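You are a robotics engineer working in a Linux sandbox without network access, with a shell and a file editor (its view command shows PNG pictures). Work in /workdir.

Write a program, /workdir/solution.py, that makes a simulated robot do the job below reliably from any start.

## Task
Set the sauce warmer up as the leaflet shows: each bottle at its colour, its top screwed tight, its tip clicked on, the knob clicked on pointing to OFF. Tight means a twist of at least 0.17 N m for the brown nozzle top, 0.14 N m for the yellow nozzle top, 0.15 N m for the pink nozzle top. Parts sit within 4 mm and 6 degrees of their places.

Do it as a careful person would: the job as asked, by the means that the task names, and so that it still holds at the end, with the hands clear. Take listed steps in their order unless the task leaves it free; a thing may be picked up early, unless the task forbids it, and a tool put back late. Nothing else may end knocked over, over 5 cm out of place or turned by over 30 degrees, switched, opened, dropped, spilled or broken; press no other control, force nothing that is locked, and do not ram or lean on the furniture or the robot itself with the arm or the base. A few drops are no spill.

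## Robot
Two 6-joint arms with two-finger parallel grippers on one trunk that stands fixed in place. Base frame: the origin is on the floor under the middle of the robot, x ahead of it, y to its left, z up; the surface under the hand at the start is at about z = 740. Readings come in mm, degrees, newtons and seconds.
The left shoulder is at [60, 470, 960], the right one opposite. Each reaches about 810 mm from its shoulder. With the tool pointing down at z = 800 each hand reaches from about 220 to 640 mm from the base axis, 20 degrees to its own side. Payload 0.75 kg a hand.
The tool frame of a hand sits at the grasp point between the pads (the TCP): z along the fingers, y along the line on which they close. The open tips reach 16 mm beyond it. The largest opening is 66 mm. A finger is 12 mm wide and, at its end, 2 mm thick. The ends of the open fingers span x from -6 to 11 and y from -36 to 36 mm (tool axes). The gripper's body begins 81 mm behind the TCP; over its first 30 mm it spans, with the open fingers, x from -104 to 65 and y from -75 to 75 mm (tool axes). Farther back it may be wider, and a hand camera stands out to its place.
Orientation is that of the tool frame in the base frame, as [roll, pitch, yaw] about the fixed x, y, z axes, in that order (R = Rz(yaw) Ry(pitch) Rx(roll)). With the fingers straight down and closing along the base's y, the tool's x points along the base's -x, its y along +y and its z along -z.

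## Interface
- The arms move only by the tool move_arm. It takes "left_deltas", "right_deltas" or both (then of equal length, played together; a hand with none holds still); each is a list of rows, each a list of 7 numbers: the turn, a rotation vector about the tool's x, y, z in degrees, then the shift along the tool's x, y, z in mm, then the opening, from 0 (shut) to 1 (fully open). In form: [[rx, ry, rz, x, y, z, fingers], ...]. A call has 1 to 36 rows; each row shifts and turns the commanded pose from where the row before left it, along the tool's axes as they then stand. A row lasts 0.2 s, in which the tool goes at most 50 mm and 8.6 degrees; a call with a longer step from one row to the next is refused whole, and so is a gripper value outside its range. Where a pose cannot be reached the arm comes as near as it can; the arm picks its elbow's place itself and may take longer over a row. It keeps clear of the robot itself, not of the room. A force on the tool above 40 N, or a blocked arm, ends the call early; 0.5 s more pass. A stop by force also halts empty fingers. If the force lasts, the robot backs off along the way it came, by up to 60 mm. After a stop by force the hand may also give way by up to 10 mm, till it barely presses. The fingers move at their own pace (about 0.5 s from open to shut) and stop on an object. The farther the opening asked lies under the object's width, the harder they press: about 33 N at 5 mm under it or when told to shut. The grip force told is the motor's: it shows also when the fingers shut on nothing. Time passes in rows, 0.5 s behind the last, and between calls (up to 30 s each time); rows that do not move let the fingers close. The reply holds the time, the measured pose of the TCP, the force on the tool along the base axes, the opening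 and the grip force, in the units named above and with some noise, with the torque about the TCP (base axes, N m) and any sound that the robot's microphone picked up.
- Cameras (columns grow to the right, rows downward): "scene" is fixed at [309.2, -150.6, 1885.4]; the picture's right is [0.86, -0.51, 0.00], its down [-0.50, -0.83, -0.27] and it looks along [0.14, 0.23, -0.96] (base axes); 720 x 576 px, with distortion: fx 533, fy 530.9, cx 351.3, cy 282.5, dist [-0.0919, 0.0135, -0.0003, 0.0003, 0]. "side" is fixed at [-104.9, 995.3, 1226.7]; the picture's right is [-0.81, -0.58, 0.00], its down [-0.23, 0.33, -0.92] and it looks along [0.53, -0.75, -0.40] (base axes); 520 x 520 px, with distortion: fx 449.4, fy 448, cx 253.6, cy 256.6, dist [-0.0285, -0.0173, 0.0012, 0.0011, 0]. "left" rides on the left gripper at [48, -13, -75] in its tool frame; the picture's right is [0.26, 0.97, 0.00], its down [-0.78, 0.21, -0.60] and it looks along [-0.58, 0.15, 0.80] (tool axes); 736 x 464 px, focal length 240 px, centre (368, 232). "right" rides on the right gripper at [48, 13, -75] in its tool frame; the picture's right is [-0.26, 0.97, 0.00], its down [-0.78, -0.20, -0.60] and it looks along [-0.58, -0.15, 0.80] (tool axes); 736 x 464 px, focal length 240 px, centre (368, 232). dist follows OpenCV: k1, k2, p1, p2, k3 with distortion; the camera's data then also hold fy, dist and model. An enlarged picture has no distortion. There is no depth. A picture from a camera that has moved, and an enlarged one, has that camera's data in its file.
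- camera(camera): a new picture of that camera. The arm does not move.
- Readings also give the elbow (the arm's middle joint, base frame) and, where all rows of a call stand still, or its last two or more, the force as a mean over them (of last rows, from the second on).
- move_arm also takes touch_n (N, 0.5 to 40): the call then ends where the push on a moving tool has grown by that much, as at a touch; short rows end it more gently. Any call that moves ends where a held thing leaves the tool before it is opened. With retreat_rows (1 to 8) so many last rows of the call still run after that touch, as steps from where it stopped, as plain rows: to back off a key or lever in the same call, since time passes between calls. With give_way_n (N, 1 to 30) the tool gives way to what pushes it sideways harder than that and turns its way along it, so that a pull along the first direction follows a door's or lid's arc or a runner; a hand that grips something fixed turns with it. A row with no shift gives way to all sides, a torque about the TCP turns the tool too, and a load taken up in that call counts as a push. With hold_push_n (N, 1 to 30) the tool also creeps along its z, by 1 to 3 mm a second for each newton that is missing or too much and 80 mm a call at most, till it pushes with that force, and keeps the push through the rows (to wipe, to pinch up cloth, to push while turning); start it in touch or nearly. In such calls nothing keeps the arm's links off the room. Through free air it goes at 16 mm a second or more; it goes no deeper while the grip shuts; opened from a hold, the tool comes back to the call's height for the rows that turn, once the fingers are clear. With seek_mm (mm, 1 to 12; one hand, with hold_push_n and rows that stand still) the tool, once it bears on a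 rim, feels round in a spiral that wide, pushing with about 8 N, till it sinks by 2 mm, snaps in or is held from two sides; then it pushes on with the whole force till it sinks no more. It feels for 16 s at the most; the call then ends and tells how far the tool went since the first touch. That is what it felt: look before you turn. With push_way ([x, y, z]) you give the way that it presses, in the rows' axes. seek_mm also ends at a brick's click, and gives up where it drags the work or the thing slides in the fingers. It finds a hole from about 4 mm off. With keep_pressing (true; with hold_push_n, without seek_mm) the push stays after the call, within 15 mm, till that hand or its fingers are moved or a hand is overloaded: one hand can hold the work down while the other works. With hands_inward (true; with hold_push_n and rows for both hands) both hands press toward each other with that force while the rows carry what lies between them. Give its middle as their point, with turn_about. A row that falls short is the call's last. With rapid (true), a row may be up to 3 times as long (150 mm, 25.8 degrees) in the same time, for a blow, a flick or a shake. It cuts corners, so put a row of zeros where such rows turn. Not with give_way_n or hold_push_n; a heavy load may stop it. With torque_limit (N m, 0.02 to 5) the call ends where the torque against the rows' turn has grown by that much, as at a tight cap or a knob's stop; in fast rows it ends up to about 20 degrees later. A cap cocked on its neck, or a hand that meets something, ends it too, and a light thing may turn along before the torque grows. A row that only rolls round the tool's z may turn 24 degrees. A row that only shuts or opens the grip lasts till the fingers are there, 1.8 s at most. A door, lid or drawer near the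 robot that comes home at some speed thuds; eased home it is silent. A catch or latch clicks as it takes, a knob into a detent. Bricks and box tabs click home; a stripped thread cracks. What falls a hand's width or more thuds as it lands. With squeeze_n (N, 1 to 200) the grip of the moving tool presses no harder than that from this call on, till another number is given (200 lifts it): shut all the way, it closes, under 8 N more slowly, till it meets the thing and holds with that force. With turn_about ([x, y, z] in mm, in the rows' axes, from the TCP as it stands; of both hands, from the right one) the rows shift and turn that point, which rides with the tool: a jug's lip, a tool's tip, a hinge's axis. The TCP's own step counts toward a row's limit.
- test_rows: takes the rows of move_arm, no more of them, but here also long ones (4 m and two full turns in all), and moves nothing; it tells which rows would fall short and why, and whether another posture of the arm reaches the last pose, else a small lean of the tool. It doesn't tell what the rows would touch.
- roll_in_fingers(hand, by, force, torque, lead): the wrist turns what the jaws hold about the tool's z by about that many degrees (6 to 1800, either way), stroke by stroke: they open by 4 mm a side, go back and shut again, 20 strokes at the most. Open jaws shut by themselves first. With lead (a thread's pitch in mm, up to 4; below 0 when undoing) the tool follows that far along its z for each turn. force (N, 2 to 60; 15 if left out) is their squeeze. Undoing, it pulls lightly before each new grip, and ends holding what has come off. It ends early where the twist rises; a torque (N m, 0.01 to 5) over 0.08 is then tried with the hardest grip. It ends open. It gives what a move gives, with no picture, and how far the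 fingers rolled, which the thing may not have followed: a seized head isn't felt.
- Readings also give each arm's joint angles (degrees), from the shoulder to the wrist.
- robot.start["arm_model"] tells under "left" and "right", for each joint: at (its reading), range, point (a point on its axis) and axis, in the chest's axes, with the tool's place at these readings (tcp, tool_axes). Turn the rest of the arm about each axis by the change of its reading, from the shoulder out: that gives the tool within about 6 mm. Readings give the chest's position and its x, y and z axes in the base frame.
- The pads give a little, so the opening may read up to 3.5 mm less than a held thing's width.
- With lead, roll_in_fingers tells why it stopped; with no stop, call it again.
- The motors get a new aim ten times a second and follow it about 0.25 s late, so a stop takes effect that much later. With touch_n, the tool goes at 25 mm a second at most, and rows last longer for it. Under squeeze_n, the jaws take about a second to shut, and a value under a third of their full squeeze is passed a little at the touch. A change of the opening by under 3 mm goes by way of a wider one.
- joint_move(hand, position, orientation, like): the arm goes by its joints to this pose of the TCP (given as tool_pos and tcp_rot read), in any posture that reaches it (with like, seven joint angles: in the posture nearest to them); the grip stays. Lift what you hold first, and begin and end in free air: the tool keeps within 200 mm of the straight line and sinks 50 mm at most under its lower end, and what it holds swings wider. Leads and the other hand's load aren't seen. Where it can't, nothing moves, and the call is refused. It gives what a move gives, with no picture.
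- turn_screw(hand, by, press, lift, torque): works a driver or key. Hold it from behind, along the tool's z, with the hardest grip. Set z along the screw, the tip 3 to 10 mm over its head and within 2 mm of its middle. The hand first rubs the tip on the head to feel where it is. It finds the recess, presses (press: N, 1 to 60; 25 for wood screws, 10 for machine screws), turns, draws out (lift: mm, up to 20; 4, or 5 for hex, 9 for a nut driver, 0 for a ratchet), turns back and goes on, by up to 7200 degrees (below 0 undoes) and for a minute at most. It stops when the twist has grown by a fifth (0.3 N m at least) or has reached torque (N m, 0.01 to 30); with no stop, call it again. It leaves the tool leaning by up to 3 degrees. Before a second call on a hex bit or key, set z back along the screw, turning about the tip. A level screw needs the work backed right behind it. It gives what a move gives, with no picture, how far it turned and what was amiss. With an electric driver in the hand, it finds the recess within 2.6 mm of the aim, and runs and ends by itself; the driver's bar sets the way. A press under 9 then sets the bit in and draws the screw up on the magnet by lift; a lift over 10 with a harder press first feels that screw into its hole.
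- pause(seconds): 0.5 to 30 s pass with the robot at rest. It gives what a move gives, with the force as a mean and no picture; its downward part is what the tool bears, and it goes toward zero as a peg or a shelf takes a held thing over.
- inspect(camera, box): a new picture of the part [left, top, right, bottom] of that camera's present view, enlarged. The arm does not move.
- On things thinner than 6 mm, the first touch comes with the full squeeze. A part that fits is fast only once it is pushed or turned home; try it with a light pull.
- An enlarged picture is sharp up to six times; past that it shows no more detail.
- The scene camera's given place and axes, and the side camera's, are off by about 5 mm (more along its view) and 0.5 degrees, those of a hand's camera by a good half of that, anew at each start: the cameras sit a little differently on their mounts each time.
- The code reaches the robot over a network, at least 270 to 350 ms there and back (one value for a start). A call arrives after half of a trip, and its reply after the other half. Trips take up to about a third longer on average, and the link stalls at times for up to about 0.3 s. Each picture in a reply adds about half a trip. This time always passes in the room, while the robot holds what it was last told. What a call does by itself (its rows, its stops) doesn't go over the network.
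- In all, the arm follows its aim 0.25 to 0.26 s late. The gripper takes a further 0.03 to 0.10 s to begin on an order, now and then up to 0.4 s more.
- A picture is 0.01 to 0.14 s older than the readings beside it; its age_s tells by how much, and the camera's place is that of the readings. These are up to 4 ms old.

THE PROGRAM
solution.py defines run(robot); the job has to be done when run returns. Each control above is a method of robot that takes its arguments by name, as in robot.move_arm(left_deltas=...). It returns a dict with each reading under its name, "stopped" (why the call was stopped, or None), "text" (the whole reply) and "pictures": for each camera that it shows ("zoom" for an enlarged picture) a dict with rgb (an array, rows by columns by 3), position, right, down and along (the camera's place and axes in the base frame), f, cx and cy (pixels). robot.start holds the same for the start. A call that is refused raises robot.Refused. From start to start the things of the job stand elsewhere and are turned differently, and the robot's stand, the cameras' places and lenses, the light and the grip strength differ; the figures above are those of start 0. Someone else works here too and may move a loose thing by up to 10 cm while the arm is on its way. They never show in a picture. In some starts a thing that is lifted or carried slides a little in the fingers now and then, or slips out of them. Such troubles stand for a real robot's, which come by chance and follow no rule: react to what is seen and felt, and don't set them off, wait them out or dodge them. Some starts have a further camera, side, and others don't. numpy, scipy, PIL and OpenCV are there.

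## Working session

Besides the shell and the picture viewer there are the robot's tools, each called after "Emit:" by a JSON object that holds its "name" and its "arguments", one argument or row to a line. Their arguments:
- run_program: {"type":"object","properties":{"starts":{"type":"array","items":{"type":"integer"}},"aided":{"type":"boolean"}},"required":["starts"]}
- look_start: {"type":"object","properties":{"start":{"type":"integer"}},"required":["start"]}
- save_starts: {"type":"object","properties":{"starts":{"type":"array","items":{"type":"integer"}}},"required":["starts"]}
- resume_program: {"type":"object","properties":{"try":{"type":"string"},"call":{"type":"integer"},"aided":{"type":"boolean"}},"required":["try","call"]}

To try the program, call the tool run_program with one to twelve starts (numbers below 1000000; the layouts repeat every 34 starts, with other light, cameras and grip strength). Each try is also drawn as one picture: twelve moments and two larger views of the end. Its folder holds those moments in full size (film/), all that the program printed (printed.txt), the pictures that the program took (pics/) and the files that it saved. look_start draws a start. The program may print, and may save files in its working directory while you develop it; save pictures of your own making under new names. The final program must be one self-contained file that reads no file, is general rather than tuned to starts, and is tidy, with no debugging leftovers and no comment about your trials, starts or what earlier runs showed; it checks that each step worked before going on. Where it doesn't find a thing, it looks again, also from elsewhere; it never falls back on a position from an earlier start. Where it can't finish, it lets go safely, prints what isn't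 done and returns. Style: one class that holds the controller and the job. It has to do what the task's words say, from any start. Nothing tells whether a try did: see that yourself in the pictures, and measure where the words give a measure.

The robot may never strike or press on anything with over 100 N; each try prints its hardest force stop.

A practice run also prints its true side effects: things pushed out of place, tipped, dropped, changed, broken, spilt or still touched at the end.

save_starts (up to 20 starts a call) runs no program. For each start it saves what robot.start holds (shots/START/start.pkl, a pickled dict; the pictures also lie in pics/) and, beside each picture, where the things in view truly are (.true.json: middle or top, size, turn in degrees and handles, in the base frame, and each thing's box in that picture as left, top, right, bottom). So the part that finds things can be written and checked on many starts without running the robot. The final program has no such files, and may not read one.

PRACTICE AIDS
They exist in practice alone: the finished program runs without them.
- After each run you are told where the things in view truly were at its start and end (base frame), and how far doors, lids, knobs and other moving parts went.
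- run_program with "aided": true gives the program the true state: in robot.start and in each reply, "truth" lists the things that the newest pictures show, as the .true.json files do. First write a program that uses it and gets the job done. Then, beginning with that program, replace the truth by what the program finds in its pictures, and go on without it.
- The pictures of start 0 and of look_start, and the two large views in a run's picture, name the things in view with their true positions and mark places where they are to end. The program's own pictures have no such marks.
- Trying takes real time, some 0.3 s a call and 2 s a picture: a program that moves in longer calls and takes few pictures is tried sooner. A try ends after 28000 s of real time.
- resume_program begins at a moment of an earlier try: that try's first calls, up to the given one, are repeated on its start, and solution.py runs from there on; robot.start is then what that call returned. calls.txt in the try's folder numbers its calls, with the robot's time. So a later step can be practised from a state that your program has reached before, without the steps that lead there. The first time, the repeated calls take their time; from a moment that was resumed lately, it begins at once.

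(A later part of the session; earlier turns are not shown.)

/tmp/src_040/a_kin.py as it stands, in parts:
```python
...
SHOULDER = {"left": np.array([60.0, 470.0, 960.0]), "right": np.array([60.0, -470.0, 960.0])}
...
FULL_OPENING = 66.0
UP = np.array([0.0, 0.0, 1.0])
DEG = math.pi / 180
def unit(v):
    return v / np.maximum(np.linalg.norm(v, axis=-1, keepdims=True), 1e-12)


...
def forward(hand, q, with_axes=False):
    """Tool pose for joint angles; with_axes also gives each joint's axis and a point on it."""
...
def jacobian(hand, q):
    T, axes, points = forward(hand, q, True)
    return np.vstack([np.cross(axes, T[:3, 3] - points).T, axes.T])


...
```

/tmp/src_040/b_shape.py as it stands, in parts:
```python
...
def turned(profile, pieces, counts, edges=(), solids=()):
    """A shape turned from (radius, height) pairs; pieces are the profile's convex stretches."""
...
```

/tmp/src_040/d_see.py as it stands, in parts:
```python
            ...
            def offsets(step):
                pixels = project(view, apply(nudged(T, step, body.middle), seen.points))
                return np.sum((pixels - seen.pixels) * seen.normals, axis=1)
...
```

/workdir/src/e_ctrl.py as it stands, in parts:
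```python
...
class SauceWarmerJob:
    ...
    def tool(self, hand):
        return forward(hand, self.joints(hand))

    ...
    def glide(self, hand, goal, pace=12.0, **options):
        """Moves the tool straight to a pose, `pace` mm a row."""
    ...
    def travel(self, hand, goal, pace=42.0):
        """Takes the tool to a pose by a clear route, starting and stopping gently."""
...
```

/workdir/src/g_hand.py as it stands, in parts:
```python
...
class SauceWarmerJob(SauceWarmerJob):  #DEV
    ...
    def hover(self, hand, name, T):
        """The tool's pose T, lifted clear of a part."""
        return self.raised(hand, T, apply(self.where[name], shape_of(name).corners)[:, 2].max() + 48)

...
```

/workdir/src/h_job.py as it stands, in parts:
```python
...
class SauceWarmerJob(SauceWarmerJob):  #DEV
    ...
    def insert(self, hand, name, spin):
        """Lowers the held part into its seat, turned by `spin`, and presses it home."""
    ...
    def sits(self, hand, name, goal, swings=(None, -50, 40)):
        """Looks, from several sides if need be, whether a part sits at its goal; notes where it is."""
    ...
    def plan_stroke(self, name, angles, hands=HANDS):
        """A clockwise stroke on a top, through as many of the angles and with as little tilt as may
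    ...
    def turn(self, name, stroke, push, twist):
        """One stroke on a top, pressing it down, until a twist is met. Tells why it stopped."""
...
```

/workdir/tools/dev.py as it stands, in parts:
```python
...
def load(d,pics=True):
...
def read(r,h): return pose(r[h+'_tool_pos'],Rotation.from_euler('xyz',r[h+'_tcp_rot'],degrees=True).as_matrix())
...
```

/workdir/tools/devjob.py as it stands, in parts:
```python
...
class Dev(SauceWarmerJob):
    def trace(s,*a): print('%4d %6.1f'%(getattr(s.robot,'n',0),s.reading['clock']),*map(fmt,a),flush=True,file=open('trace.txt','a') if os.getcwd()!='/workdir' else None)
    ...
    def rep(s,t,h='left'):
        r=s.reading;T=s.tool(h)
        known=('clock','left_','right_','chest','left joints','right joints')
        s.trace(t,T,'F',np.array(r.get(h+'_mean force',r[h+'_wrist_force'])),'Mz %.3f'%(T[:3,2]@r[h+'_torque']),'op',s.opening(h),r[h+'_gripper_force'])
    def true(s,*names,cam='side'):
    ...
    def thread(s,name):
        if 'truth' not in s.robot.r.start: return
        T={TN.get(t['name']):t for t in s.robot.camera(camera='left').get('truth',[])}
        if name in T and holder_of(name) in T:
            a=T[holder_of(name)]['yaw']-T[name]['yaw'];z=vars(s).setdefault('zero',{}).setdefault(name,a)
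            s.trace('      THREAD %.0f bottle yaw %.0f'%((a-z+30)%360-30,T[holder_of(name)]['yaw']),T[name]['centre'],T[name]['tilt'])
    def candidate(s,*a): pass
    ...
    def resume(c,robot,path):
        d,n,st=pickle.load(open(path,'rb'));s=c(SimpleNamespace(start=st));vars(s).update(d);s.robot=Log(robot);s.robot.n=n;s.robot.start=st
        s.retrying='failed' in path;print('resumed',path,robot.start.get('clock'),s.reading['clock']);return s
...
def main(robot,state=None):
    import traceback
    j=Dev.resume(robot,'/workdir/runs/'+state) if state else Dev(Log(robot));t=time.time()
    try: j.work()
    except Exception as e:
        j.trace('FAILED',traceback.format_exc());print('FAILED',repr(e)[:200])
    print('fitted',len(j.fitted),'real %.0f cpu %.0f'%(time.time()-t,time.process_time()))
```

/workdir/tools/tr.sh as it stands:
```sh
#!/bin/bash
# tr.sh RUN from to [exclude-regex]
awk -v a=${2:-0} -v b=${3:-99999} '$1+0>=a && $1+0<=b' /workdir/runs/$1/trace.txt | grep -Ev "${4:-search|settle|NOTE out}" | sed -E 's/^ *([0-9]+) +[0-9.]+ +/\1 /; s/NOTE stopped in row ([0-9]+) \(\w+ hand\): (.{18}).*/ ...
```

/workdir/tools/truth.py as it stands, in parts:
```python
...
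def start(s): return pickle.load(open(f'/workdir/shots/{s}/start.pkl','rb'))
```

```bash
cd /workdir && cat src/c_parts.py; cat tools/t3.py
```

```text
from b_shape import *  #DEV


# ----------------------------------------------------------------------------------------------
# The parts, each in its own frame with the origin under its middle. The housing's x runs toward
# the knob and its y toward OFF; the knob's y is its pointer.
# ----------------------------------------------------------------------------------------------
TABLE = 740.0
COLOURS = ("brown", "yellow", "pink")
TIGHT = {"brown": 0.17, "yellow": 0.14, "pink": 0.15}
WELL = np.array([-32.3, 5.9, 20.0])
SHAFT = np.array([119.1, 6.0, 87.0])
HOLE_PITCH = 71.0
RELIEF_CORNER = np.float32([0, -800])
NO_POINTS = np.zeros((0, 3))


def described(body, core=NO_POINTS, ring=NO_POINTS, period=None):
    """Adds points that show the part's colour (core), points beside it that don't (ring), and
    the turn after which it looks the same again (None: it is round)."""
    body.core, body.ring, body.period = core, ring, period
    return body


def housing_shape():
    x, y, _ = WELL
    edges = [rim(rectangle(311.6, 131.4, (36, 18)), 83.7),
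             rim(rectangle(226.2, 95.2, (28, 14), x, y), 83.7, below=180),
             rim(rectangle(311.6, 131.4, (16, 8)), 20, above=0),
             rim(circle(7.1, 16, *SHAFT[:2]), 87), posts(311.6, 131.4, 20, 83.7, 7)]
    edges += [rim(rectangle(69, 14.4, (5, 2), -35 + 71.4 * k, -53), 83.7, below=90)
              for k in (-1, 0, 1)]
    walls = [grid((-156, 156), (-66, y - 48), (0, 83.7)), grid((-156, 156), (y + 48, 66), (0, 83.7)),
             grid((-156, x - 113), (-66, 66), (0, 83.7)), grid((x + 113, 156), (-66, 66), (0, 83.7))]
    floor = grid((-156, 156), (-66, 66), (0, WELL[2] - 1))
    core = np.vstack([grid((92, 120, 147), (-52, -38, 52), (83.7,)),
                      grid((-130, -80, -30, 20), (60,), (83.7,))])
    return described(shape(edges, walls + [floor]), core, period=2 * math.pi)


def pan_shape():
    edges = [rim(rectangle(222.8, 92.8, (30, 12), corner=10), 83, below=-89),
             rim(rectangle(223.5, 93, (12, 5), corner=10), 0, above=0, below=-90),
             rim(rectangle(220.4, 89.8, (16, 6), corner=10), 1.2, above=180, below=90)]
    walls = [grid((-111.4, 111.4), (45 * s, 46.4 * s), (0, 83)) for s in (-1, 1)]
    walls += [grid((110 * s, 111.4 * s), (-46.4, 46.4), (0, 83)) for s in (-1, 1)]
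    return described(shape(edges, walls + [grid((-111, 111), (-46, 46), (0, 1.2))]), period=math.pi)


def plate_shape():
    edges = [rim(rectangle(232, 98, (24, 10)), 12.2)]
    edges += [rim(circle(27.1, 24, k * HOLE_PITCH), 12.2, below=180) for k in (-1, 0, 1)]
    solids = [grid((-116, 116), (-49, 49), (8.5, 12.2))]
    for x in (-113.3, 113.3):
        edges += [rim(rectangle(4.6, 31.4, (1, 6), x, corner=1), 32), posts(4.6, 31.4, 12, 32, 3, x)]
        solids.append(grid((x - 2.3, x + 2.3), (-15.7, 15.7), (12, 32)))
    core = grid((-104, -36, 36, 104), (-36, 36), (12.2,))
    ring = np.vstack([grid((-71, 0, 71), (0,), (12.2,)), grid((-60, 60), (-68, 68), (12.2,))])
    return described(shape(edges, solids), core, ring, math.pi)


def leaflet_shape():
    sheet = pose([0, -96, 4.5], rot([60.1 * DEG, 0, 0]))
    edges = [rim(rectangle(421, 300, (30, 20), 0, 150), 0, below=90),
             rim(rectangle(159, 65, (24, 12), 101, 43), 0, below=90)]
    solid = np.vstack([apply(sheet, grid((-210, 210), (0, 300), (0,))),
                       grid((-210, 210), (-96, 96), (0,))])
    core = apply(sheet, grid((150, 176), (18, 68), (0.5,)))
    return described(shape([moved_edges(sheet, e) for e in edges], [solid]), core,
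                     period=2 * math.pi)


def bottle_shape():
    body = turned([(24.5, 0), (26, 1.8), (26, 123.6), (16, 134.3), (16, 148.6)],
                  [(0, 3), (3, 4)], [0, 24, 64, 0, 40], [rim(circle(15, 40), 148.6, below=180)])
    return described(body, grid((0,), (-17, 0, 17), (25, 70, 112)), grid((0,), (-35, 35), (40, 110)))


def top_shape():
    body = turned([(19.9, 0), (20, 16), (8.9, 16), (4.4, 32), (3.4, 32), (3.4, 42)],
                  [(0, 1), (2, 3), (4, 5)], [32, 48, 16, 0, 0, 12], [rim(circle(16.5, 32), 0, -90, -90)])
    return described(body, level(circle(13, 8), 12), grid((-8, 8), (-27, 27), (8,)))


def tip_shape():
    body = turned([(6.9, 0), (6.9, 14), (5.1, 18.8)], [(0, 2)], [24, 16, 24])
    return described(body, level(circle(2.5, 4), 11), grid((-3, 3), (-13, 13), (10,)))


def knob_shape():
    body = turned([(16.9, 0), (16.9, 8.5), (15.5, 12)], [(0, 2)], [32, 32, 24],
                  [rim(rectangle(9.9, 26.6, (4, 12), corner=1.5), 23.8), posts(9.9, 26.6, 12, 23.8, 3),
                   rim(rectangle(2.8, 9.3, (2, 8), 0, 7.6, 0), 25.5, below=90)],
                  [grid((-4.95, 4.95), (-13.3, 13.3), (12, 23.8))])
    return described(body, level(circle(11, 8), 8), level(circle(26, 8), 8), 2 * math.pi)


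SHAPES = {"housing": housing_shape(), "leaflet": leaflet_shape(), "pan": pan_shape(),
          "plate": plate_shape(), "bottle": bottle_shape(), "top": top_shape(),
          "tip": tip_shape(), "knob": knob_shape()}


# For each kind: what it sits in, where, and how deep it goes in before it rests.
SEATS = {"pan": ("housing", WELL, 63.7), "plate": ("pan", (0, 0, 74.5), 8.5),
         "bottle": ("plate", (0, 0, -71), 83.2), "top": ("{} bottle", (0, 0, 141.4), 7.2),
         "tip": ("{} top", (0, 0, 32.7), 9.3), "knob": ("housing", SHAFT, 8.4)}
THREAD_TURN, THREAD_DEPTH = 720 * DEG, 6.0

# For each kind: the tilts (degrees) at which it may come to rest on something level.
LYING = {"pan": (0, 90, -90), "plate": (0,), "bottle": (0, 90), "top": (0, 90, 122),
         "tip": (0, 90, 180), "knob": (0, 90, 135)}
ASLANT = {"top": 35, "tip": 12, "knob": 35}                  # tilts from which they fall upright


def kind_of(name):
    return name.split()[-1]


def shape_of(name):
    return SHAPES[kind_of(name)]


def holder_of(name):
    return SEATS[kind_of(name)][0].format(name.split()[0])


def gripped_with(name):
    """The part, and what the fingers may come close to when they hold it in its place."""
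    return (name, holder_of(name)) if kind_of(name) in ("plate", "top") else (name,)


def colour_of(name):
    return {"housing": "red", "leaflet": "red", "plate": "black", "knob": "black",
            "pan": None}.get(name, name.split()[0])


# ----------------------------------------------------------------------------------------------
# The hand, in the tool's frame
# ----------------------------------------------------------------------------------------------
MOUNT = {"left": pose([48, -12.7, -75], rot(np.radians([-31.146, -23.976, 72.432]))),
         "right": pose([48, 12.7, -75], rot(np.radians([-25.673, -33.356, 100.788])))}
PADS = np.array([2.0, 0.0, 13.0])


def fingers_shape(opening):
    edges, solids = [], []
    for s in (-1, 1):
        def at(x, out, z):
            return [x, s * (opening / 2 + out), z]
        inward = [0, -s, 0]
        edges += [line(at(-2.2, 0.6, 16.7), at(8.6, 0.6, 16.7), 10, inward, [0, 0, 1]),
                  line(at(-2.2, 0.6, 16.7), at(-20.4, 5.6, -34.8), 16, inward, [-1, 0, 0]),
                  line(at(8.6, 0.6, 16.7), at(15.4, 7.3, -34.8), 8, inward, [1, 0, 0]),
                  line(at(7.7, 2.8, 16.7), at(18.2, 25.1, -34.8), 16, [1, 0, 0], [0, s, 0])]
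        solids.append(np.array([at(-2.2, 0.6, 16.7), at(8.6, 0.6, 16.7), at(7.7, 2.8, 16.7),
                                at(-28, 10, -60), at(18.5, 11, -60), at(23, 35, -60),
                                at(-25, 33, -60)]))
    return shape(edges, solids)


def hand_balls(opening):
    """Balls (x, y, z, radius) that cover the fingers, the gripper's body and its two cameras."""
    balls = [[x, s * (opening / 2 + out), z, radius] for s in (-1, 1)
             for xs, out, z, radius in (((-1, 3, 7), 1.5, 14, 2), ((-3, 2, 7), 4, 6, 3.5),
                                        ((-5, 1, 7), 7, -4, 5.5), ((-9, 0, 8), 11, -18, 8),
                                        ((-13, -2, 9), 15, -34, 10), ((-19, -4, 11), 20, -52, 13),
                                        ((-14, 10), 20, -72, 15))
             for x in xs]
    return np.vstack([balls, grid((-18, 4, 26), (-61, -40, -20, 0, 20, 40, 61), (-95,), (16,)),
                      grid((54,), (-13, 13), (-82,), (15,)),
                      grid((-50, -82), (-10, 10), (-116,), (24,)),
                      grid((0,), (0,), (-135, -170, -200), (38,))])


def grips_at(x, y, floor, width, opening, tilts, count, heading=0.0, cost=0.0):
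    """Grips that pinch a part at (x, y) with the fingertips down to `floor`, one for each tilt.
    Each may also be taken turned about the part's axis, by any of `count` equal steps."""
    grips = []
    for tilt in tilts:
        R = tool_down(heading * DEG, tilt * DEG)
        lowest = min(R[2] @ (-2.2, 0, 16.7), R[2] @ (8.6, 0, 16.7))
        at = np.r_[(x, y) - R[:2] @ PADS, floor - lowest]
        angles = np.arange(count) * 2 * math.pi / count
        grips.append(SimpleNamespace(poses=[pose(rotation=rot_z(a)) @ pose(at, R) for a in angles],
                                     spins=angles, width=width, opening=opening,
                                     cost=cost + abs(tilt) / 10))
    return grips


BOTH_WAYS = (0, 8, -8, 16, -16, 24, -24, 32)
GRIPS = {"housing": sum((grips_at(x, -53.7, 62, 24, 46, BOTH_WAYS, 1, heading, abs(x - 10) / 15)
                         for x in (10, -20) for heading in (0, 180)), []),
         "pan": sum((grips_at(0, 45.8 * s, 66, 1.4, 30, BOTH_WAYS, 2)
                     + grips_at(110.7 * s, 0, 62, 1.4, 30, (35, -35, 45, -45), 2, 90, 15)
                     for s in (-1, 1)), []),
         "plate": sum((grips_at(0, 38 * s, 4, 21.8, 42, BOTH_WAYS, 2)
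                       + grips_at(35.5 * s, 0, 4, 17.5, 38, BOTH_WAYS, 2, 90) for s in (-1, 1)), []),
         "bottle": grips_at(0, 0, 97, 51.8, 66, (0, 6, 12, 20, 30, 40, 50, 60, 70, 80), 24),
         "top": (grips_at(0, 0, 5, 39.8, 56, (0, 4, 8, 12, 16, 22, 30, 38), 24)
                 + grips_at(0, 0, 4, 39.8, 56, (48, 80, 120), 24, cost=15)),
         "tip": (grips_at(0, 0, 5, 13.8, 30, (0, 5, 10, 16, 22, 27, 32, 38), 24)
                 + grips_at(0, 0, 4, 13.8, 30, (48, 70, 90, 135, 170), 24, cost=15)),
         "knob": (grips_at(0, 0, 14, 9.6, 24, BOTH_WAYS + (-32, 40, -40, 48, -48), 2, 90)
                  + grips_at(0, 0, 2.5, 33.8, 50, (0, 8, 16, 24, 32, 38, 48, 58, 85, 120), 24, cost=3))}
import sys; sys.path.insert(0,'/workdir/tools')
from devjob import *
import traceback,h_job
def run(robot,errors):
    j=Dev(Log(robot));out=[]
    try:
        j.survey();j.find_warmer()
        plan=j.fetch('pan');hand=plan.hand;T=plan.goal@inv(j.held[hand][1])
        j.travel(hand,j.raised(hand,T,T[2,3]+86),30);spin=inv(j.seat('pan'))@plan.goal;j.save('hover')
        for e in errors:
            j.measure_held(hand);goal=j.seat('pan')@spin
            mouth=shifted(goal,(e[0],e[1],63.7))@pose(rotation=rot_z(e[2]*DEG));j.trace('TRIAL',*e)
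            ok=j.tip_in(hand,mouth,e[3] if len(e)>3 else 1)
            out.append('%s:%.0f%s'%(','.join(map(str,e)),mouth[2,3]-j.foot_height(hand),'' if ok else ' NO'))
            j.relax(hand);j.glide(hand,shifted(j.tool(hand),20*UP),4);T=mouth@inv(j.held[hand][1]);j.glide(hand,j.raised(hand,T,T[2,3]+26))
        j.insert(hand,'pan',spin);j.fitted.append('pan');j.relax(hand);j.let_go(hand,18);j.check_seated(hand,'pan');out.append('SEATED')
    except Exception: print(traceback.format_exc()[-100:])
    print(*out,sep=' | ')
```

```bash
cd /workdir && tools/tr.sh 047_start249 330 404 "search|settle|NOTE out" | cut -c1-150; echo; tools/tr.sh 047_start256 630 690 "search|settle|NOTE out" | cut -c1-150; ls runs/047_start249/*.pkl; grep SAVED runs/047_start249/trace.txt runs/047_start256/trace.txt | grep top
```

```text
334 THREAD -18 bottle yaw 29 [552.0, 321.0, 921.0] 0
340 pressed <552.4 325.5 921.0 y-176.6 t0.1> F [8.0 -1.5 26.4] Mz -0.020 op 38.90
341 turned 880 push 13 [-1.3  1.3  0.4] <551.8 326.4 920.9 y144.3 t0.2> F [-11.7 4.0 19.9] Mz -0.191 op 38.90
345 THREAD -12 bottle yaw -5 [550.0, 323.0, 921.0] 0
348 pressed <554.1 325.9 920.0 y-176.5 t0.3> F [14.4 -3.9 32.0] Mz -0.011 op 38.60
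349 turned 920 push 14 [-0.9 -1.6 -0.4] <552.2 323.5 920.1 y144.2 t0.3> F [3.7 -2.5 28.9] Mz -0.242 op 38.60
353 THREAD -10 bottle yaw -42 [551.0, 322.0, 921.0] 0
358 pressed <552.6 326.1 919.1 y-176.6 t0.2> F [4.4 -1.2 29.6] Mz -0.020 op 38.90
359 turned 960 push 16 [-1.4  1.  -1.4] <551.7 326.1 919.1 y144.7 t0.3> F [-0.4 -0.3 27.8] Mz -0.269 op 38.90
363 THREAD -8 bottle yaw -79 [550.0, 323.0, 921.0] 0
367 STOP 8 the force on the t
367 pressed <553.5 325.5 921.2 y-176.3 t0.5> F [1.9 -0.1 3.3] Mz 0.030 op 38.60
367 turned 960 push 18 [0.4 0.4 0.7] <553.5 325.5 921.2 y-176.3 t0.5> F [1.9 -0.1 3.3] Mz 0.030 op 38.60
371 THREAD -8 bottle yaw -80 [550.0, 323.0, 921.0] 0
375 pressed <553.2 326.5 917.8 y-176.5 t0.2> F [7.2 -2.6 29.7] Mz -0.020 op 38.30
376 STOP 3 the torque grew by
376 turned 964 push 16 [-0.2  1.7 -1.9] <552.9 326.8 918.6 y-179.6 t0.2> F [-4.8 2.0 0.5] Mz 0.110 op 38.30
380 THREAD -7 bottle yaw -82 [550.0, 323.0, 921.0] 0
384 STOP 8 the force on the t
384 pressed <552.2 325.5 919.7 y-176.3 t0.2> F [4.3 -1.3 4.8] Mz -0.030 op 38.60
384 turned 964 push 16 [-0.9  0.4 -0.8] <552.2 325.5 919.7 y-176.3 t0.2> F [4.3 -1.3 4.8] Mz -0.030 op 38.60
388 THREAD -8 bottle yaw -83 [551.0, 322.0, 921.0] 0
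391 pressed <554.3 325.4 919.9 y-176.3 t0.6> F [14.2 -4.1 32.7] Mz -0.024 op 38.60
392 STOP 3 the torque grew by
392 turned 972 push 14 [ 1.2 -0.3 -0.1] <554.3 324.7 920.5 y177.0 t0.7> F [-4.7 1.4 1.3] Mz 0.040 op 38.60
396 THREAD -8 bottle yaw -89 [552.0, 321.0, 921.0] 0
399 pressed <553.4 325.0 919.8 y-176.4 t0.1> F [-0.9 0.8 27.2] Mz 0.020 op 38.90
400 STOP 3 the torque grew by
400 turned 976 push 14 [ 0.1 -0.2  0.1] <553.2 324.8 920.6 y-179.8 t0.2> F [5.7 -1.0 4.0] Mz 0.089 op 38.90
404 THREAD -8 bottle yaw -92 [552.0, 321.0, 921.0] 0

630 turned 960 push 5 [-0.2  1.2  0.9] <479.9 74.0 922.4 y76.7 t7.4> F [-15.3 12.0 4.7] Mz -0.130 op 38.90
634 THREAD -22 bottle yaw -124 [478.0, 72.0, 921.0] 0
637 pressed <480.2 72.4 921.0 y156.7 t3.9> F [-4.7 6.1 23.3] Mz -0.003 op 38.50
638 STOP 3 the force on the t
638 turned 968 push 13 [1.2 0.8 0.1] <480.2 72.3 921.3 y149.4 t3.9> F [3.7 -3.7 4.5] Mz 0.101 op 38.50
642 THREAD -14 bottle yaw -123 [478.0, 72.0, 921.0] 0
650 pressed <480.3 70.7 920.9 y156.5 t4.0> F [11.0 -10.5 27.3] Mz -0.015 op 38.90
651 turned 1008 push 11 [-0.7 -1.3 -0.5] <478.6 70.6 920.7 y117.0 t4.3> F [-2.8 -0.4 21.4] Mz -0.243 op 38.90
655 THREAD -11 bottle yaw -159 [478.0, 70.0, 921.0] 0
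659 pressed <479.3 71.5 920.7 y156.3 t4.0> F [-15.7 14.5 19.3] Mz 0.029 op 38.90
660 STOP 3 the force on the t
660 turned 1016 push 12 [ 0.3 -0.2 -0.3] <479.3 71.3 920.9 y148.3 t3.6> F [-2.0 2.1 1.8] Mz 0.074 op 38.90
664 THREAD -11 bottle yaw -167 [476.0, 71.0, 921.0] 0
667 pressed <478.4 73.6 922.1 y156.3 t3.9> F [8.2 -6.7 25.3] Mz 0.044 op 38.90
668 STOP 5 the torque grew by
668 turned 1028 push 10 [-0.3  3.   1.4] <478.7 74.6 922.6 y142.8 t3.6> F [-2.6 0.6 0.4] Mz 0.029 op 38.90
672 THREAD -11 bottle yaw -180 [477.0, 75.0, 922.0] 1
676 pressed <478.4 72.4 920.4 y156.4 t3.8> F [-13.4 12.3 16.9] Mz -0.051 op 38.90
677 STOP 3 the torque grew by
677 turned 1032 push 11 [ 0.5  1.2 -0.6] <479.4 72.6 920.6 y153.5 t3.8> F [1.9 -0.5 2.6] Mz 0.081 op 38.90
681 THREAD -10 bottle yaw 177 [476.0, 74.0, 921.0] 0
684 pressed <479.5 74.0 921.3 y157.1 t3.7> F [-13.8 12.1 16.7] Mz -0.027 op 38.90
685 STOP 3 the torque grew by
685 turned 1036 push 12 [0.7 2.2 0.3] <479.6 73.6 921.5 y151.8 t3.6> F [5.3 -4.9 4.0] Mz 0.049 op 38.90
689 THREAD -11 bottle yaw 171 [475.0, 75.0, 921.0] 0
runs/047_start249/log.pkl
runs/047_start249/state_brown_bottle.pkl
runs/047_start249/state_brown_tip.pkl
runs/047_start249/state_brown_top.pkl
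runs/047_start249/state_knob.pkl
runs/047_start249/state_pan.pkl
runs/047_start249/state_pink_bottle.pkl
runs/047_start249/state_pink_tip.pkl
runs/047_start249/state_pink_top.pkl
runs/047_start249/state_plate.pkl
runs/047_start249/state_survey.pkl
runs/047_start249/state_tight_brown_top.pkl
runs/047_start249/state_tight_pink_top.pkl
runs/047_start249/state_tight_yellow_top.pkl
runs/047_start249/state_yellow_bottle.pkl
runs/047_start249/state_yellow_tip.pkl
runs/047_start249/state_yellow_top.pkl
runs/047_start249/trace.txt: 300  623.4 SAVED brown top
runs/047_start249/trace.txt: 407  845.5 SAVED tight brown top
runs/047_start249/trace.txt: 433  894.7 SAVED yellow top
runs/047_start249/trace.txt: 523 1087.0 SAVED tight yellow top
runs/047_start249/trace.txt: 574 1186.7 SAVED pink top
runs/047_start249/trace.txt: 669 1384.8 SAVED tight pink top
runs/047_start256/trace.txt: 294  617.1 SAVED brown top
runs/047_start256/trace.txt: 397  837.1 SAVED tight brown top
runs/047_start256/trace.txt: 439  920.3 SAVED yellow top
runs/047_start256/trace.txt: 509 1081.7 SAVED tight yellow top
runs/047_start256/trace.txt: 559 1185.2 SAVED pink top
runs/047_start256/trace.txt: 692 1437.0 SAVED tight pink top
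```

```bash
cd /workdir && cat > tools/t4.py <<'EOF'
import sys; sys.path.insert(0,'/workdir/tools')
from devjob import *
import traceback,e_ctrl
Y=np.radians([0.4,0.4,0.3,4.0,1.4,0])/1000
class X(Dev):
    lean=np.zeros(3)
    def command(self, hand, q, push=0.0):
        _, _, points = forward(hand, q, True)
        out = np.linalg.norm((points[3] - points[0])[:2])
        sag = np.radians([0, -0.003 * out, -0.25, 0, 0, 0])
        friction = np.radians([0.1, 0.2 + 0.0018 * out, 0.35, 0.1, 0.18, 0.18])
        ways, (back, forth) = self.ways[hand], self.extra[hand]
        lag = sag + ways * friction + ((1 - ways) * back + (1 + ways) * forth) / 2
        return forward(hand, q - self.offsets[hand] + lag + push * Y * ((self.lean-UP)@jacobian(hand, q)[:3]))
    def rep(s,t,h='left'):
        r=s.reading;T=s.tool(h);o=unit((T[:3,3]-SHOULDER[h])*[1,1,0]);B=np.array([o,np.cross(UP,o),UP])
        s.F=B@np.array(r.get(h+'_mean force',r[h+'_wrist_force']));s.M=B@r[h+'_torque']
        s.trace(t,T,'F',s.F,'M',s.M*100,'z',B@T[:3,2]/DEG)
def run(robot,states,plan):
    st=[s for s in states if abs(pickle.load(open('/workdir/runs/'+s,'rb'))[0]['reading']['clock']-robot.start['clock'])<8][0]
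    j=X.resume(robot,'/workdir/runs/'+st);name=list(j.turned)[0]
    try:
        long=j.plan_stroke(name,LONG_STROKE);hand=long.hand;short=j.plan_stroke(name,SHORT_STROKE,[hand]);j.thread(name)
        j.jaws[hand]=FULL_OPENING;j.travel(hand,j.hover(hand,name,j.where[name]@short.poses[0]));j.sits(hand,name,j.where[name],[None])
        j.jaws[hand]=STROKE_OPENING;j.travel(hand,j.hover(hand,name,j.where[name]@long.poses[0]))
        while j.turned[name]<THREAD_TURN*(1+long.slip): j.turn(name,long,5.0,0.25)
        o=unit((j.where[name][:3,3]-SHOULDER[hand])*[1,1,0]);t=np.cross(UP,o)
        for push,a,b,tw in plan:
            j.lean=(a*o+b*t)/push;j.trace('TRY',push,a,b)
            j.turn(name,short,push,tw)
        j.glide(hand,j.hover(hand,name,j.tool(hand)),8)
    except Exception: print(traceback.format_exc()[-300:])
EOF
cat > solution.py <<'EOF'
import sys; sys.path.insert(0,'/workdir/tools')
import t4
def run(robot): t4.run(robot,['047_start249/state_brown_top.pkl','047_start256/state_pink_top.pkl'],[(8,0,0,.4),(8,0,0,.4),(8,0,4,.4),(8,0,4,.4),(8,0,-4,.4),(8,0,-4,.4),(8,0,8,.4),(8,0,8,.4),(8,0,-8,.4),(8,0,-8,.4),(8,0,12,.4),(8,0,12,.4)])
EOF
sed -n 60,133p src/a_kin.py
```

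```text
    """Many poses at once, from rotation vectors."""
    poses = np.tile(np.eye(4), (len(vectors), 1, 1))
    poses[:, :3, :3] = Rotation.from_rotvec(vectors).as_matrix()
    return poses


def spins(angles):
    """Many poses at once, from turns about z."""
    poses = np.tile(np.eye(4, dtype=np.float32), (len(angles), 1, 1))
    poses[:, 0, 0] = poses[:, 1, 1] = np.cos(angles)
    poses[:, 1, 0] = np.sin(angles)
    poses[:, 0, 1] = -poses[:, 1, 0]
    return poses


def inv(T):
    return pose(-T[:3, :3].T @ T[:3, 3], T[:3, :3].T)


def apply(T, points):
    return np.asarray(points, float) @ T[:3, :3].T + T[:3, 3]


def shifted(T, by):
    return pose(T[:3, 3] + by, T[:3, :3])


def yaw_of(T):
    return math.atan2(T[1, 0], T[0, 0])


def forward(hand, q, with_axes=False):
    """Tool pose for joint angles; with_axes also gives each joint's axis and a point on it."""
    waist = rot_z(q[0])
    elbow = SHOULDER[hand] + UPPER_ARM * (waist @ rot_y(q[1] + UPPER_BEND))[:, 2]
    fore = waist @ rot_y(q[1] + q[2]) @ rot_z(q[3])
    wrist = elbow + FOREARM * fore[:, 2]
    tool = fore @ rot_y(q[4]) @ rot_z(q[5])
    T = pose(wrist + HAND_LENGTH * tool[:, 2], tool)
    if not with_axes:
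        return T
    axes = np.array([UP, waist[:, 1], waist[:, 1], fore[:, 2], fore[:, 1], tool[:, 2]])
    return T, axes, np.array([SHOULDER[hand], SHOULDER[hand], elbow, wrist, wrist, wrist])


def jacobian(hand, q):
    T, axes, points = forward(hand, q, True)
    return np.vstack([np.cross(axes, T[:3, 3] - points).T, axes.T])


def inverse(hand, T):
    """Joint angles (elbow up, wrist bent down) for a tool pose, or None when out of reach."""
    wrist = T[:3, 3] - HAND_LENGTH * T[:3, 2] - SHOULDER[hand]
    cosine = (wrist @ wrist - UPPER_ARM ** 2 - FOREARM ** 2) / (2 * UPPER_ARM * FOREARM)
    if abs(cosine) > 1:
        return None
    bend = math.acos(cosine)
    lean = math.atan2(math.hypot(wrist[0], wrist[1]), wrist[2])
    lean -= math.atan2(FOREARM * math.sin(bend), UPPER_ARM + FOREARM * cosine)
    q = [math.atan2(wrist[1], wrist[0]), lean - UPPER_BEND, bend + UPPER_BEND]
    R = (rot_z(q[0]) @ rot_y(q[1] + q[2])).T @ T[:3, :3]
    return np.array(q + [math.atan2(R[1, 2], R[0, 2]), math.acos(np.clip(R[2, 2], -1, 1)),
                         math.atan2(R[2, 1], -R[2, 0])])


def nearest_hand(point):
    return min(HANDS, key=lambda hand: np.linalg.norm(point - SHOULDER[hand]))


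def tool_down(heading, tilt=0.0, towards=None):
    """Tool axes with the fingers down and the camera looking along `heading`; with `tilt` the
    fingers point out by that much in the direction `towards`."""
    towards = heading if towards is None else towards
    return rot_z(towards) @ rot_y(-tilt) @ rot_z(heading - towards) @ rot_y(math.pi)
```

Emit:
{"name": "resume_program", "arguments": {
  "try": "047_start249",
  "call": 300,
  "aided": true
}}

```text
start 249: the program ran to its end; ended at 941 s after 148 calls; force stops 0; side effects: none; picture: runs/048_start249/film.png
truly, at the start (base frame, mm): warmer housing middle [543.0, 222.0, 788.0], turned -95.0 degrees; water pan middle [699.0, 568.0, 782.0], turned -17.0 degrees; bottle plate middle [474.0, 671.0, 757.0], turned -107.0 degrees; brown squeeze bottle middle [577.0, -277.0, 814.0], turned 156.0 degrees; yellow squeeze bottle middle [680.0, -47.0, 814.0], turned -38.0 degrees; pink squeeze bottle middle [573.0, 3.0, 814.0], turned -79.0 degrees; brown nozzle top middle [401.0, 62.0, 761.0], turned -122.0 degrees; brown tip cap middle [513.0, -2.0, 749.0], turned 158.0 degrees; yellow nozzle top middle [355.0, -39.0, 761.0], turned -58.0 degrees; yellow tip cap middle [332.0, -190.0, 749.0], turned -114.0 degrees; pink nozzle top middle [599.0, -121.0, 761.0], turned -172.0 degrees; pink tip cap middle [652.0, 152.0, 749.0], turned -44.0 degrees; thermostat knob middle [358.0, 146.0, 753.0], turned -117.0 degrees; leaflet middle [778.0, 254.0, 873.0], turned -90.0 degrees
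truly, at the end (base frame, mm): warmer housing middle [539.0, 220.0, 788.0], turned -95.0 degrees; water pan middle [546.0, 253.0, 802.0], turned -95.0 degrees; bottle plate middle [547.0, 254.0, 851.0], turned -95.0 degrees; brown squeeze bottle middle [553.0, 325.0, 838.0], turned -24.0 degrees; yellow squeeze bottle middle [546.0, 253.0, 839.0], turned 33.0 degrees; pink squeeze bottle middle [541.0, 183.0, 838.0], turned 5.0 degrees; brown nozzle top middle [553.0, 325.0, 921.0], turned -2.0 degrees; brown tip cap middle [513.0, -2.0, 749.0], turned 158.0 degrees; yellow nozzle top middle [355.0, -39.0, 761.0], turned -58.0 degrees; yellow tip cap middle [332.0, -190.0, 749.0], turned -114.0 degrees; pink nozzle top middle [599.0, -121.0, 761.0], turned -172.0 degrees; pink tip cap middle [312.0, 253.0, 749.0], turned 0.0 degrees; thermostat knob middle [358.0, 146.0, 753.0], turned -117.0 degrees; leaflet middle [778.0, 254.0, 873.0], turned -90.0 degrees
resumed /workdir/runs/047_start249/state_brown_top.pkl 623.8 623.4
```

```bash
cd /workdir && cat > tools/x4.sh <<'EOF'
#!/bin/bash
grep -E "TRY|pressed|turned|THREAD|NOTE stopped|heard" /workdir/runs/$1/trace.txt | sed -E 's/^ *[0-9]+ +[0-9.]+ +//; s/<[^>]*> //; s/turned [0-9]+ push [0-9]+ \[[^]]*\]/->/; s/pressed //; s/NOTE stopped in row ([0-9]+) \(\w+ hand\): the (\w+).*/STOP\1\2/; s/THREAD (\S+) bottle yaw \S+ \[.*\] /=\1 t/; s/ +/ /g' | awk '{printf "%s ", $0} /^=/{print ""}'
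EOF
chmod +x tools/x4.sh; tools/x4.sh 048_start249
```

```text
=0 t0 
F [-1.2 -0.4 13.6] M [-17.3 -40.5 2.0] z [0.2 0.2 -57.3] -> F [8.7 -0.1 17.9] M [-18.6 10.1 6.0] z [0.1 0.0 -57.3] =276 t0 
F [10.2 -0.5 15.2] M [-4.1 28.0 5.0] z [-0.1 -0.2 -57.3] -> F [-3.9 0.7 11.1] M [-8.0 -19.0 4.0] z [0.0 -0.1 -57.3] =190 t0 
F [-7.9 0.4 9.0] M [34.7 -44.0 -3.0] z [0.0 -0.3 -57.3] -> F [3.1 -1.0 15.2] M [32.5 28.1 11.0] z [-0.3 -0.2 -57.3] =-20 t0 
TRY 8 0 0 F [0.0 0.3 16.7] M [-4.5 15.4 4.0] z [0.1 -0.2 -57.3] -> F [0.1 0.2 16.2] M [0.3 -1.0 21.0] z [0.0 -0.1 -57.3] =-17 t0 
TRY 8 0 0 F [-2.2 -1.1 15.4] M [-11.3 -7.5 5.0] z [-0.1 0.0 -57.3] -> F [1.4 -1.6 18.0] M [-33.4 31.8 16.0] z [-0.2 -0.3 -57.3] =-17 t0 
TRY 8 0 4 F [0.5 -4.4 15.1] M [-116.2 -15.6 3.0] z [0.1 1.4 -57.3] -> F [7.0 -5.9 18.3] M [-69.6 21.7 16.0] z [-0.1 1.8 -57.3] =-11 t0 
TRY 8 0 4 F [-11.0 -5.4 14.9] M [-98.7 -47.3 7.0] z [-0.1 0.9 -57.3] -> F [1.2 -4.8 18.7] M [-92.5 50.4 21.0] z [-0.5 1.4 -57.3] =-7 t1 
TRY 8 0 -4 F [-2.4 6.4 16.1] M [67.4 -22.6 -3.0] z [-0.1 -1.7 -57.3] -> F [-11.9 7.1 13.9] M [22.8 -9.9 28.0] z [-0.3 -1.8 -57.3] =-7 t0 
TRY 8 0 -4 F [-5.7 6.9 15.0] M [99.3 -11.3 -5.0] z [0.3 -1.1 -57.3] -> F [-0.6 6.1 17.1] M [80.6 40.9 14.0] z [0.2 -1.5 -57.3] =-6 t3 
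TRY 8 0 8 F [-0.6 -12.3 12.7] M [-133.6 -56.7 8.0] z [-0.0 2.9 -57.2] -> F [10.9 -14.9 18.6] M [-124.3 38.5 35.0] z [-0.2 3.2 -57.2] =-7 t0 
TRY 8 0 8 F [6.3 -14.4 15.9] M [-138.2 2.8 16.0] z [-0.5 2.1 -57.3] -> F [16.5 -13.2 21.2] M [-86.5 41.0 37.0] z [-0.9 3.0 -57.2] =-7 t0 
TRY 8 0 -8 F [-1.2 13.6 15.3] M [137.0 20.2 -19.0] z [0.3 -2.7 -57.2] -> F [-1.2 12.6 14.1] M [118.3 -0.8 15.0] z [0.4 -3.5 -57.2] =-3 t0 
TRY 8 0 -8 F [-0.7 14.7 14.8] M [145.4 23.3 -20.0] z [0.1 -2.2 -57.3] -> F [14.3 11.4 18.8] M [129.4 14.3 15.0] z [0.3 -3.1 -57.2] =1 t0 
TRY 8 0 12 F [6.1 -20.2 17.8] M [-170.4 -7.1 26.0] z [0.7 4.2 -57.1] -> F [3.6 -22.2 17.5] M [-152.8 -11.1 51.0] z [0.8 4.4 -57.1] =1 t0 
TRY 8 0 12 F [0.4 -21.1 16.3] M [-187.2 11.6 16.0] z [0.4 3.9 -57.2] -> F [0.9 -22.5 16.1] M [-139.0 -0.9 58.0] z [0.3 4.3 -57.1] =1 t0 
```

```bash
cd /workdir && grep -n "HAND_LENGTH\b" src/a_kin.py | head -2; python3 - <<'EOF'
import re
s=open('tools/t4.py').read()
s=s.replace("return forward(hand, q - self.offsets[hand] + lag + push * Y * ((self.lean-UP)@jacobian(hand, q)[:3]))",
"J=jacobian(hand, q)[:3]\n        return forward(hand, q - self.offsets[hand] + lag + push * Y * (self.lean@J*[1,1,1,.85,1,1]-J[2]))")
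s=s.replace("'M',s.M*100,'z',B@T[:3,2]/DEG)","'M',np.round(s.M[:2]*100),'Mz %.0f'%(-100*read(r,h)[:3,2]@r[h+'_torque']),'z',(B@T[:3,2]/DEG)[1])")
open('tools/t4.py','w').write(s)
EOF
cat > solution.py <<'EOF'
import sys; sys.path.insert(0,'/workdir/tools')
import t4
def run(robot): t4.run(robot,['047_start249/state_brown_top.pkl','047_start256/state_pink_top.pkl'],[(11,0,8,.25),(11,0,-8,.25)]*4)
EOF
```

```text
17:UPPER_ARM, UPPER_BEND, FOREARM, HAND_LENGTH = 305.85, math.radians(11.23), 300.0, 199.8
98:    T = pose(wrist + HAND_LENGTH * tool[:, 2], tool)
```

Emit:
{"name": "resume_program", "arguments": {
  "try": "047_start249",
  "call": 300,
  "aided": true
}}

```text
start 249: the program ran to its end; ended at 854 s after 110 calls; force stops 0; side effects: none; picture: runs/049_start249/film.png
truly, at the start (base frame, mm): warmer housing middle [543.0, 222.0, 788.0], turned -95.0 degrees; water pan middle [699.0, 568.0, 782.0], turned -17.0 degrees; bottle plate middle [474.0, 671.0, 757.0], turned -107.0 degrees; brown squeeze bottle middle [577.0, -277.0, 814.0], turned 156.0 degrees; yellow squeeze bottle middle [680.0, -47.0, 814.0], turned -38.0 degrees; pink squeeze bottle middle [573.0, 3.0, 814.0], turned -79.0 degrees; brown nozzle top middle [401.0, 62.0, 761.0], turned -122.0 degrees; brown tip cap middle [513.0, -2.0, 749.0], turned 158.0 degrees; yellow nozzle top middle [355.0, -39.0, 761.0], turned -58.0 degrees; yellow tip cap middle [332.0, -190.0, 749.0], turned -114.0 degrees; pink nozzle top middle [599.0, -121.0, 761.0], turned -172.0 degrees; pink tip cap middle [652.0, 152.0, 749.0], turned -44.0 degrees; thermostat knob middle [358.0, 146.0, 753.0], turned -117.0 degrees; leaflet middle [778.0, 254.0, 873.0], turned -90.0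 degrees
truly, at the end (base frame, mm): warmer housing middle [539.0, 220.0, 788.0], turned -95.0 degrees; water pan middle [546.0, 251.0, 802.0], turned -95.0 degrees; bottle plate middle [546.0, 250.0, 851.0], turned -95.0 degrees; brown squeeze bottle middle [552.0, 320.0, 838.0], turned -137.0 degrees; yellow squeeze bottle middle [546.0, 251.0, 838.0], turned 33.0 degrees; pink squeeze bottle middle [541.0, 180.0, 838.0], turned 5.0 degrees; brown nozzle top middle [552.0, 320.0, 921.0], turned -115.0 degrees; brown tip cap middle [513.0, -2.0, 749.0], turned 158.0 degrees; yellow nozzle top middle [355.0, -39.0, 761.0], turned -58.0 degrees; yellow tip cap middle [332.0, -190.0, 749.0], turned -114.0 degrees; pink nozzle top middle [599.0, -121.0, 761.0], turned -172.0 degrees; pink tip cap middle [312.0, 253.0, 749.0], turned 0.0 degrees; thermostat knob middle [358.0, 146.0, 753.0], turned -117.0 degrees; leaflet middle [778.0, 254.0, 873.0], turned -90.0 degrees
resumed /workdir/runs/047_start249/state_brown_top.pkl 623.8 623.4
```

Emit:
{"name": "resume_program", "arguments": {
  "try": "047_start256",
  "call": 559,
  "aided": true
}}

```text
start 256: the program ran to its end; ended at 1462 s after 147 calls; force stops 2, the hardest at 40 N; side effects: none; picture: runs/050_start256/film.png
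truly, at the start (base frame, mm): warmer housing middle [472.0, 107.0, 788.0], turned -89.0 degrees; water pan middle [536.0, 490.0, 782.0], turned 98.0 degrees; bottle plate middle [352.0, 420.0, 757.0], turned -71.0 degrees; brown squeeze bottle middle [484.0, -246.0, 814.0], turned -2.0 degrees; yellow squeeze bottle middle [526.0, -138.0, 814.0], turned -4.0 degrees; pink squeeze bottle middle [598.0, -236.0, 814.0], turned 130.0 degrees; brown nozzle top middle [349.0, -38.0, 761.0], turned 8.0 degrees; brown tip cap middle [362.0, 47.0, 749.0], turned 56.0 degrees; yellow nozzle top middle [391.0, -266.0, 761.0], turned -114.0 degrees; yellow tip cap middle [389.0, -100.0, 749.0], turned -57.0 degrees; pink nozzle top middle [574.0, -346.0, 761.0], turned -108.0 degrees; pink tip cap middle [570.0, -28.0, 749.0], turned 30.0 degrees; thermostat knob middle [302.0, 60.0, 753.0], turned -100.0 degrees; leaflet middle [699.0, 39.0, 873.0], turned -88.0 degrees
truly, at the end (base frame, mm): warmer housing middle [469.0, 111.0, 788.0], turned -87.0 degrees; water pan middle [472.0, 142.0, 802.0], turned 93.0 degrees; bottle plate middle [471.0, 141.0, 851.0], turned -87.0 degrees; brown squeeze bottle middle [468.0, 213.0, 838.0], turned 156.0 degrees; yellow squeeze bottle middle [472.0, 142.0, 838.0], turned -154.0 degrees; pink squeeze bottle middle [474.0, 69.0, 838.0], turned 160.0 degrees; brown nozzle top middle [468.0, 213.0, 921.0], turned 46.0 degrees; brown tip cap middle [362.0, 47.0, 749.0], turned 56.0 degrees; yellow nozzle top middle [472.0, 142.0, 921.0], turned 38.0 degrees; yellow tip cap middle [389.0, -100.0, 749.0], turned -57.0 degrees; pink nozzle top middle [474.0, 69.0, 921.0], turned -20.0 degrees; pink tip cap middle [341.0, -119.0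, 749.0], turned 60.0 degrees; thermostat knob middle [302.0, 60.0, 753.0], turned -100.0 degrees; leaflet middle [699.0, 39.0, 873.0], turned -88.0 degrees
resumed /workdir/runs/047_start256/state_pink_top.pkl 1185.6 1185.2
```

```bash
cd /workdir && for r in runs/049_* runs/050_*; do echo $r; tools/x4.sh $(basename $r); done
```

```text
runs/049_start249
=0 t0 
F [2.1 1.0 14.1] M [10.0 16.0] Mz -1 z -0.05 -> F [2.5 0.6 14.2] M [-9.0 9.0] Mz 6 z 0.05 =276 t0 
F [3.6 0.8 14.0] M [-1.0 45.0] Mz -1 z -0.07 -> F [2.0 1.3 15.4] M [-0.0 69.0] Mz 8 z -0.16 =189 t1 
F [12.3 -1.1 18.5] M [-6.0 62.0] Mz 3 z -0.26 -> F [10.1 -0.0 18.4] M [-6.0 62.0] Mz 18 z -0.15 =-18 t0 
TRY 11 0 8 F [-4.2 -11.9 17.3] M [-142.0 -28.0] Mz 9 z 2.00 -> F [-0.3 -12.5 22.3] M [-103.0 -20.0] Mz 34 z 2.60 =0 t0 
TRY 11 0 -8 F [-6.6 11.6 20.6] M [113.0 -2.0] Mz -5 z -2.04 STOP3torque -> F [7.6 0.1 4.6] M [-5.0 28.0] Mz -8 z -2.25 =0 t0 
TRY 11 0 8 F [-5.8 -10.4 17.9] M [-134.0 -52.0] Mz 10 z 2.30 -> F [-16.0 -10.8 16.1] M [-97.0 -23.0] Mz 29 z 2.69 =1 t0 
TRY 11 0 -8 F [1.9 14.2 23.6] M [117.0 -11.0] Mz -7 z -2.03 STOP5torque -> F [7.0 1.1 5.5] M [3.0 24.0] Mz -1 z -2.51 =1 t1 
TRY 11 0 8 F [1.0 -12.5 20.7] M [-131.0 -40.0] Mz 8 z 2.42 -> F [1.8 -11.5 21.3] M [-101.0 -17.0] Mz 45 z 2.90 =1 t0 
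TRY 11 0 -8 F [1.4 12.7 23.2] M [116.0 -9.0] Mz -15 z -1.53 STOP3torque -> F [5.7 0.2 4.2] M [-1.0 12.0] Mz -12 z -1.91 =1 t0 
TRY 11 0 8 F [4.5 -13.4 20.0] M [-149.0 7.0] Mz 13 z 1.81 -> F [5.6 -14.4 26.6] M [-111.0 34.0] Mz 43 z 2.11 =0 t0 
TRY 11 0 -8 F [-5.1 12.9 22.0] M [122.0 19.0] Mz -12 z -2.12 STOP4torque -> F [6.7 0.4 5.7] M [-4.0 19.0] Mz -6 z -2.61 =1 t0 
runs/050_start256
=0 t1 
F [-17.3 -0.0 6.5] M [19.0 -48.0] Mz 2 z 6.91 -> F [-20.3 -2.9 7.1] M [13.0 -5.0] Mz 6 z -6.80 =107 t0 
F [-17.7 0.2 6.4] M [7.0 -74.0] Mz 3 z 6.74 -> F [-21.0 -3.9 7.2] M [-10.0 13.0] Mz 14 z -6.83 =223 t0 
F [-16.1 1.0 7.3] M [40.0 -31.0] Mz -1 z 6.53 -> F [-20.0 -3.7 6.9] M [-9.0 -5.0] Mz 9 z -7.00 =-24 t0 
F [-17.2 0.9 7.1] M [33.0 -35.0] Mz 1 z 6.82 -> F [-19.1 -3.3 7.4] M [18.0 -27.0] Mz 3 z -6.53 =84 t0 
F [11.1 0.1 16.5] M [23.0 24.0] Mz 0 z 6.62 -> F [-20.3 -3.5 8.0] M [-16.0 11.0] Mz 15 z -6.72 =197 t0 
F [7.1 0.2 14.9] M [1.0 -35.0] Mz 3 z 6.91 -> F [-21.0 -2.8 7.2] M [-12.0 10.0] Mz 14 z -6.72 =311 t0 
F [6.6 0.8 17.0] M [41.0 -13.0] Mz -5 z 7.31 -> F [-11.0 -0.7 9.7] M [22.0 -30.0] Mz 10 z -6.05 =-21 t0 
F [-1.8 -0.2 11.2] M [15.0 -52.0] Mz 7 z 6.84 -> F [-18.9 -3.0 7.0] M [-10.0 -3.0] Mz 19 z -6.71 =-20 t1 
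TRY 11 0 8 F [-17.2 -12.0 17.0] M [-103.0 -64.0] Mz -8 z 3.62 STOP6torque -> F [5.7 -1.1 4.8] M [9.0 20.0] Mz -5 z 3.16 =-7 t0 
TRY 11 0 -8 F [8.8 11.2 26.4] M [122.0 43.0] Mz -4 z -1.15 STOP5torque -> F [1.5 -0.9 2.1] M [16.0 0.0] Mz -2 z -2.42 =-1 t0 
TRY 11 0 8 F [-8.1 -12.5 16.5] M [-109.0 -53.0] Mz 2 z 3.31 STOP4torque -> F [-2.2 0.1 1.8] M [12.0 -23.0] Mz -7 z 3.23 =0 t0 
TRY 11 0 -8 F [-14.4 11.5 19.1] M [119.0 9.0] Mz -11 z -0.99 STOP3torque -> F [-0.50 -0.49 1.40] M [-0.0 -8.0] Mz -9 z -1.66 =-1 t0 
TRY 11 0 8 F [-11.5 -9.9 16.4] M [-96.0 -57.0] Mz 10 z 3.91 STOP3torque -> F [-6.4 -0.2 -0.2] M [5.0 -26.0] Mz -6 z 3.71 =0 t0 
TRY 11 0 -8 F [-17.4 11.4 16.5] M [122.0 -1.0] Mz -6 z -1.46 STOP3torque -> F [1.06 0.19 1.20] M [8.0 -10.0] Mz -7 z -2.05 =0 t0 
TRY 11 0 8 F [2.6 -10.8 20.1] M [-99.0 -29.0] Mz 1 z 3.82 -> F [10.4 -13.1 24.2] M [-40.0 22.0] Mz 38 z 1.95 =0 t0 
TRY 11 0 -8 F [-19.3 11.0 15.7] M [110.0 -19.0] Mz -5 z -0.88 STOP3torque -> F [7.8 -0.6 2.5] M [1.0 6.0] Mz -7 z -1.76 =-1 t0 
```

```bash
cd /workdir && grep -n "push" src/f_look.py src/g_hand.py | head; sed -i 's/def run(robot,states,plan):/def run(robot,states,plan,part=1):/; s/while j.turned\[name\]<THREAD_TURN\*(1+long.slip)/while j.turned[name]<part*THREAD_TURN*(1+long.slip)/' tools/t4.py
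python3 - <<'EOF'
s=open('/workdir/tools/devjob.py').read()
s=s.replace("T[name]['centre'],T[name]['tilt'])","T[name]['centre'],T[name]['tilt'],*(['H',*T['housing']['centre'][:2],T['housing']['yaw']] if 'housing' in T else []))")
open('/workdir/tools/devjob.py','w').write(s)
EOF
cat > solution.py <<'EOF'
import sys; sys.path.insert(0,'/workdir/tools')
import t4
def run(robot): t4.run(robot,['047_start249/state_brown_top.pkl','047_start256/state_pink_top.pkl'],[(11,0,8,.22),(11,0,-8,.22)]*4+[(11,0,8,.16),(11,0,-8,.16)]*2,0.3)
EOF
```

```text
src/g_hand.py:366:        beyond T as the tool falls short; pushing outward bears down, which more lift makes up for."""
src/g_hand.py:372:            push = -lift * np.minimum(stage + np.arange(len(path)) / 6, 1)
src/g_hand.py:373:            if not path or self.follow(hand, path, push=push, since=inverse(hand, aim)):
```

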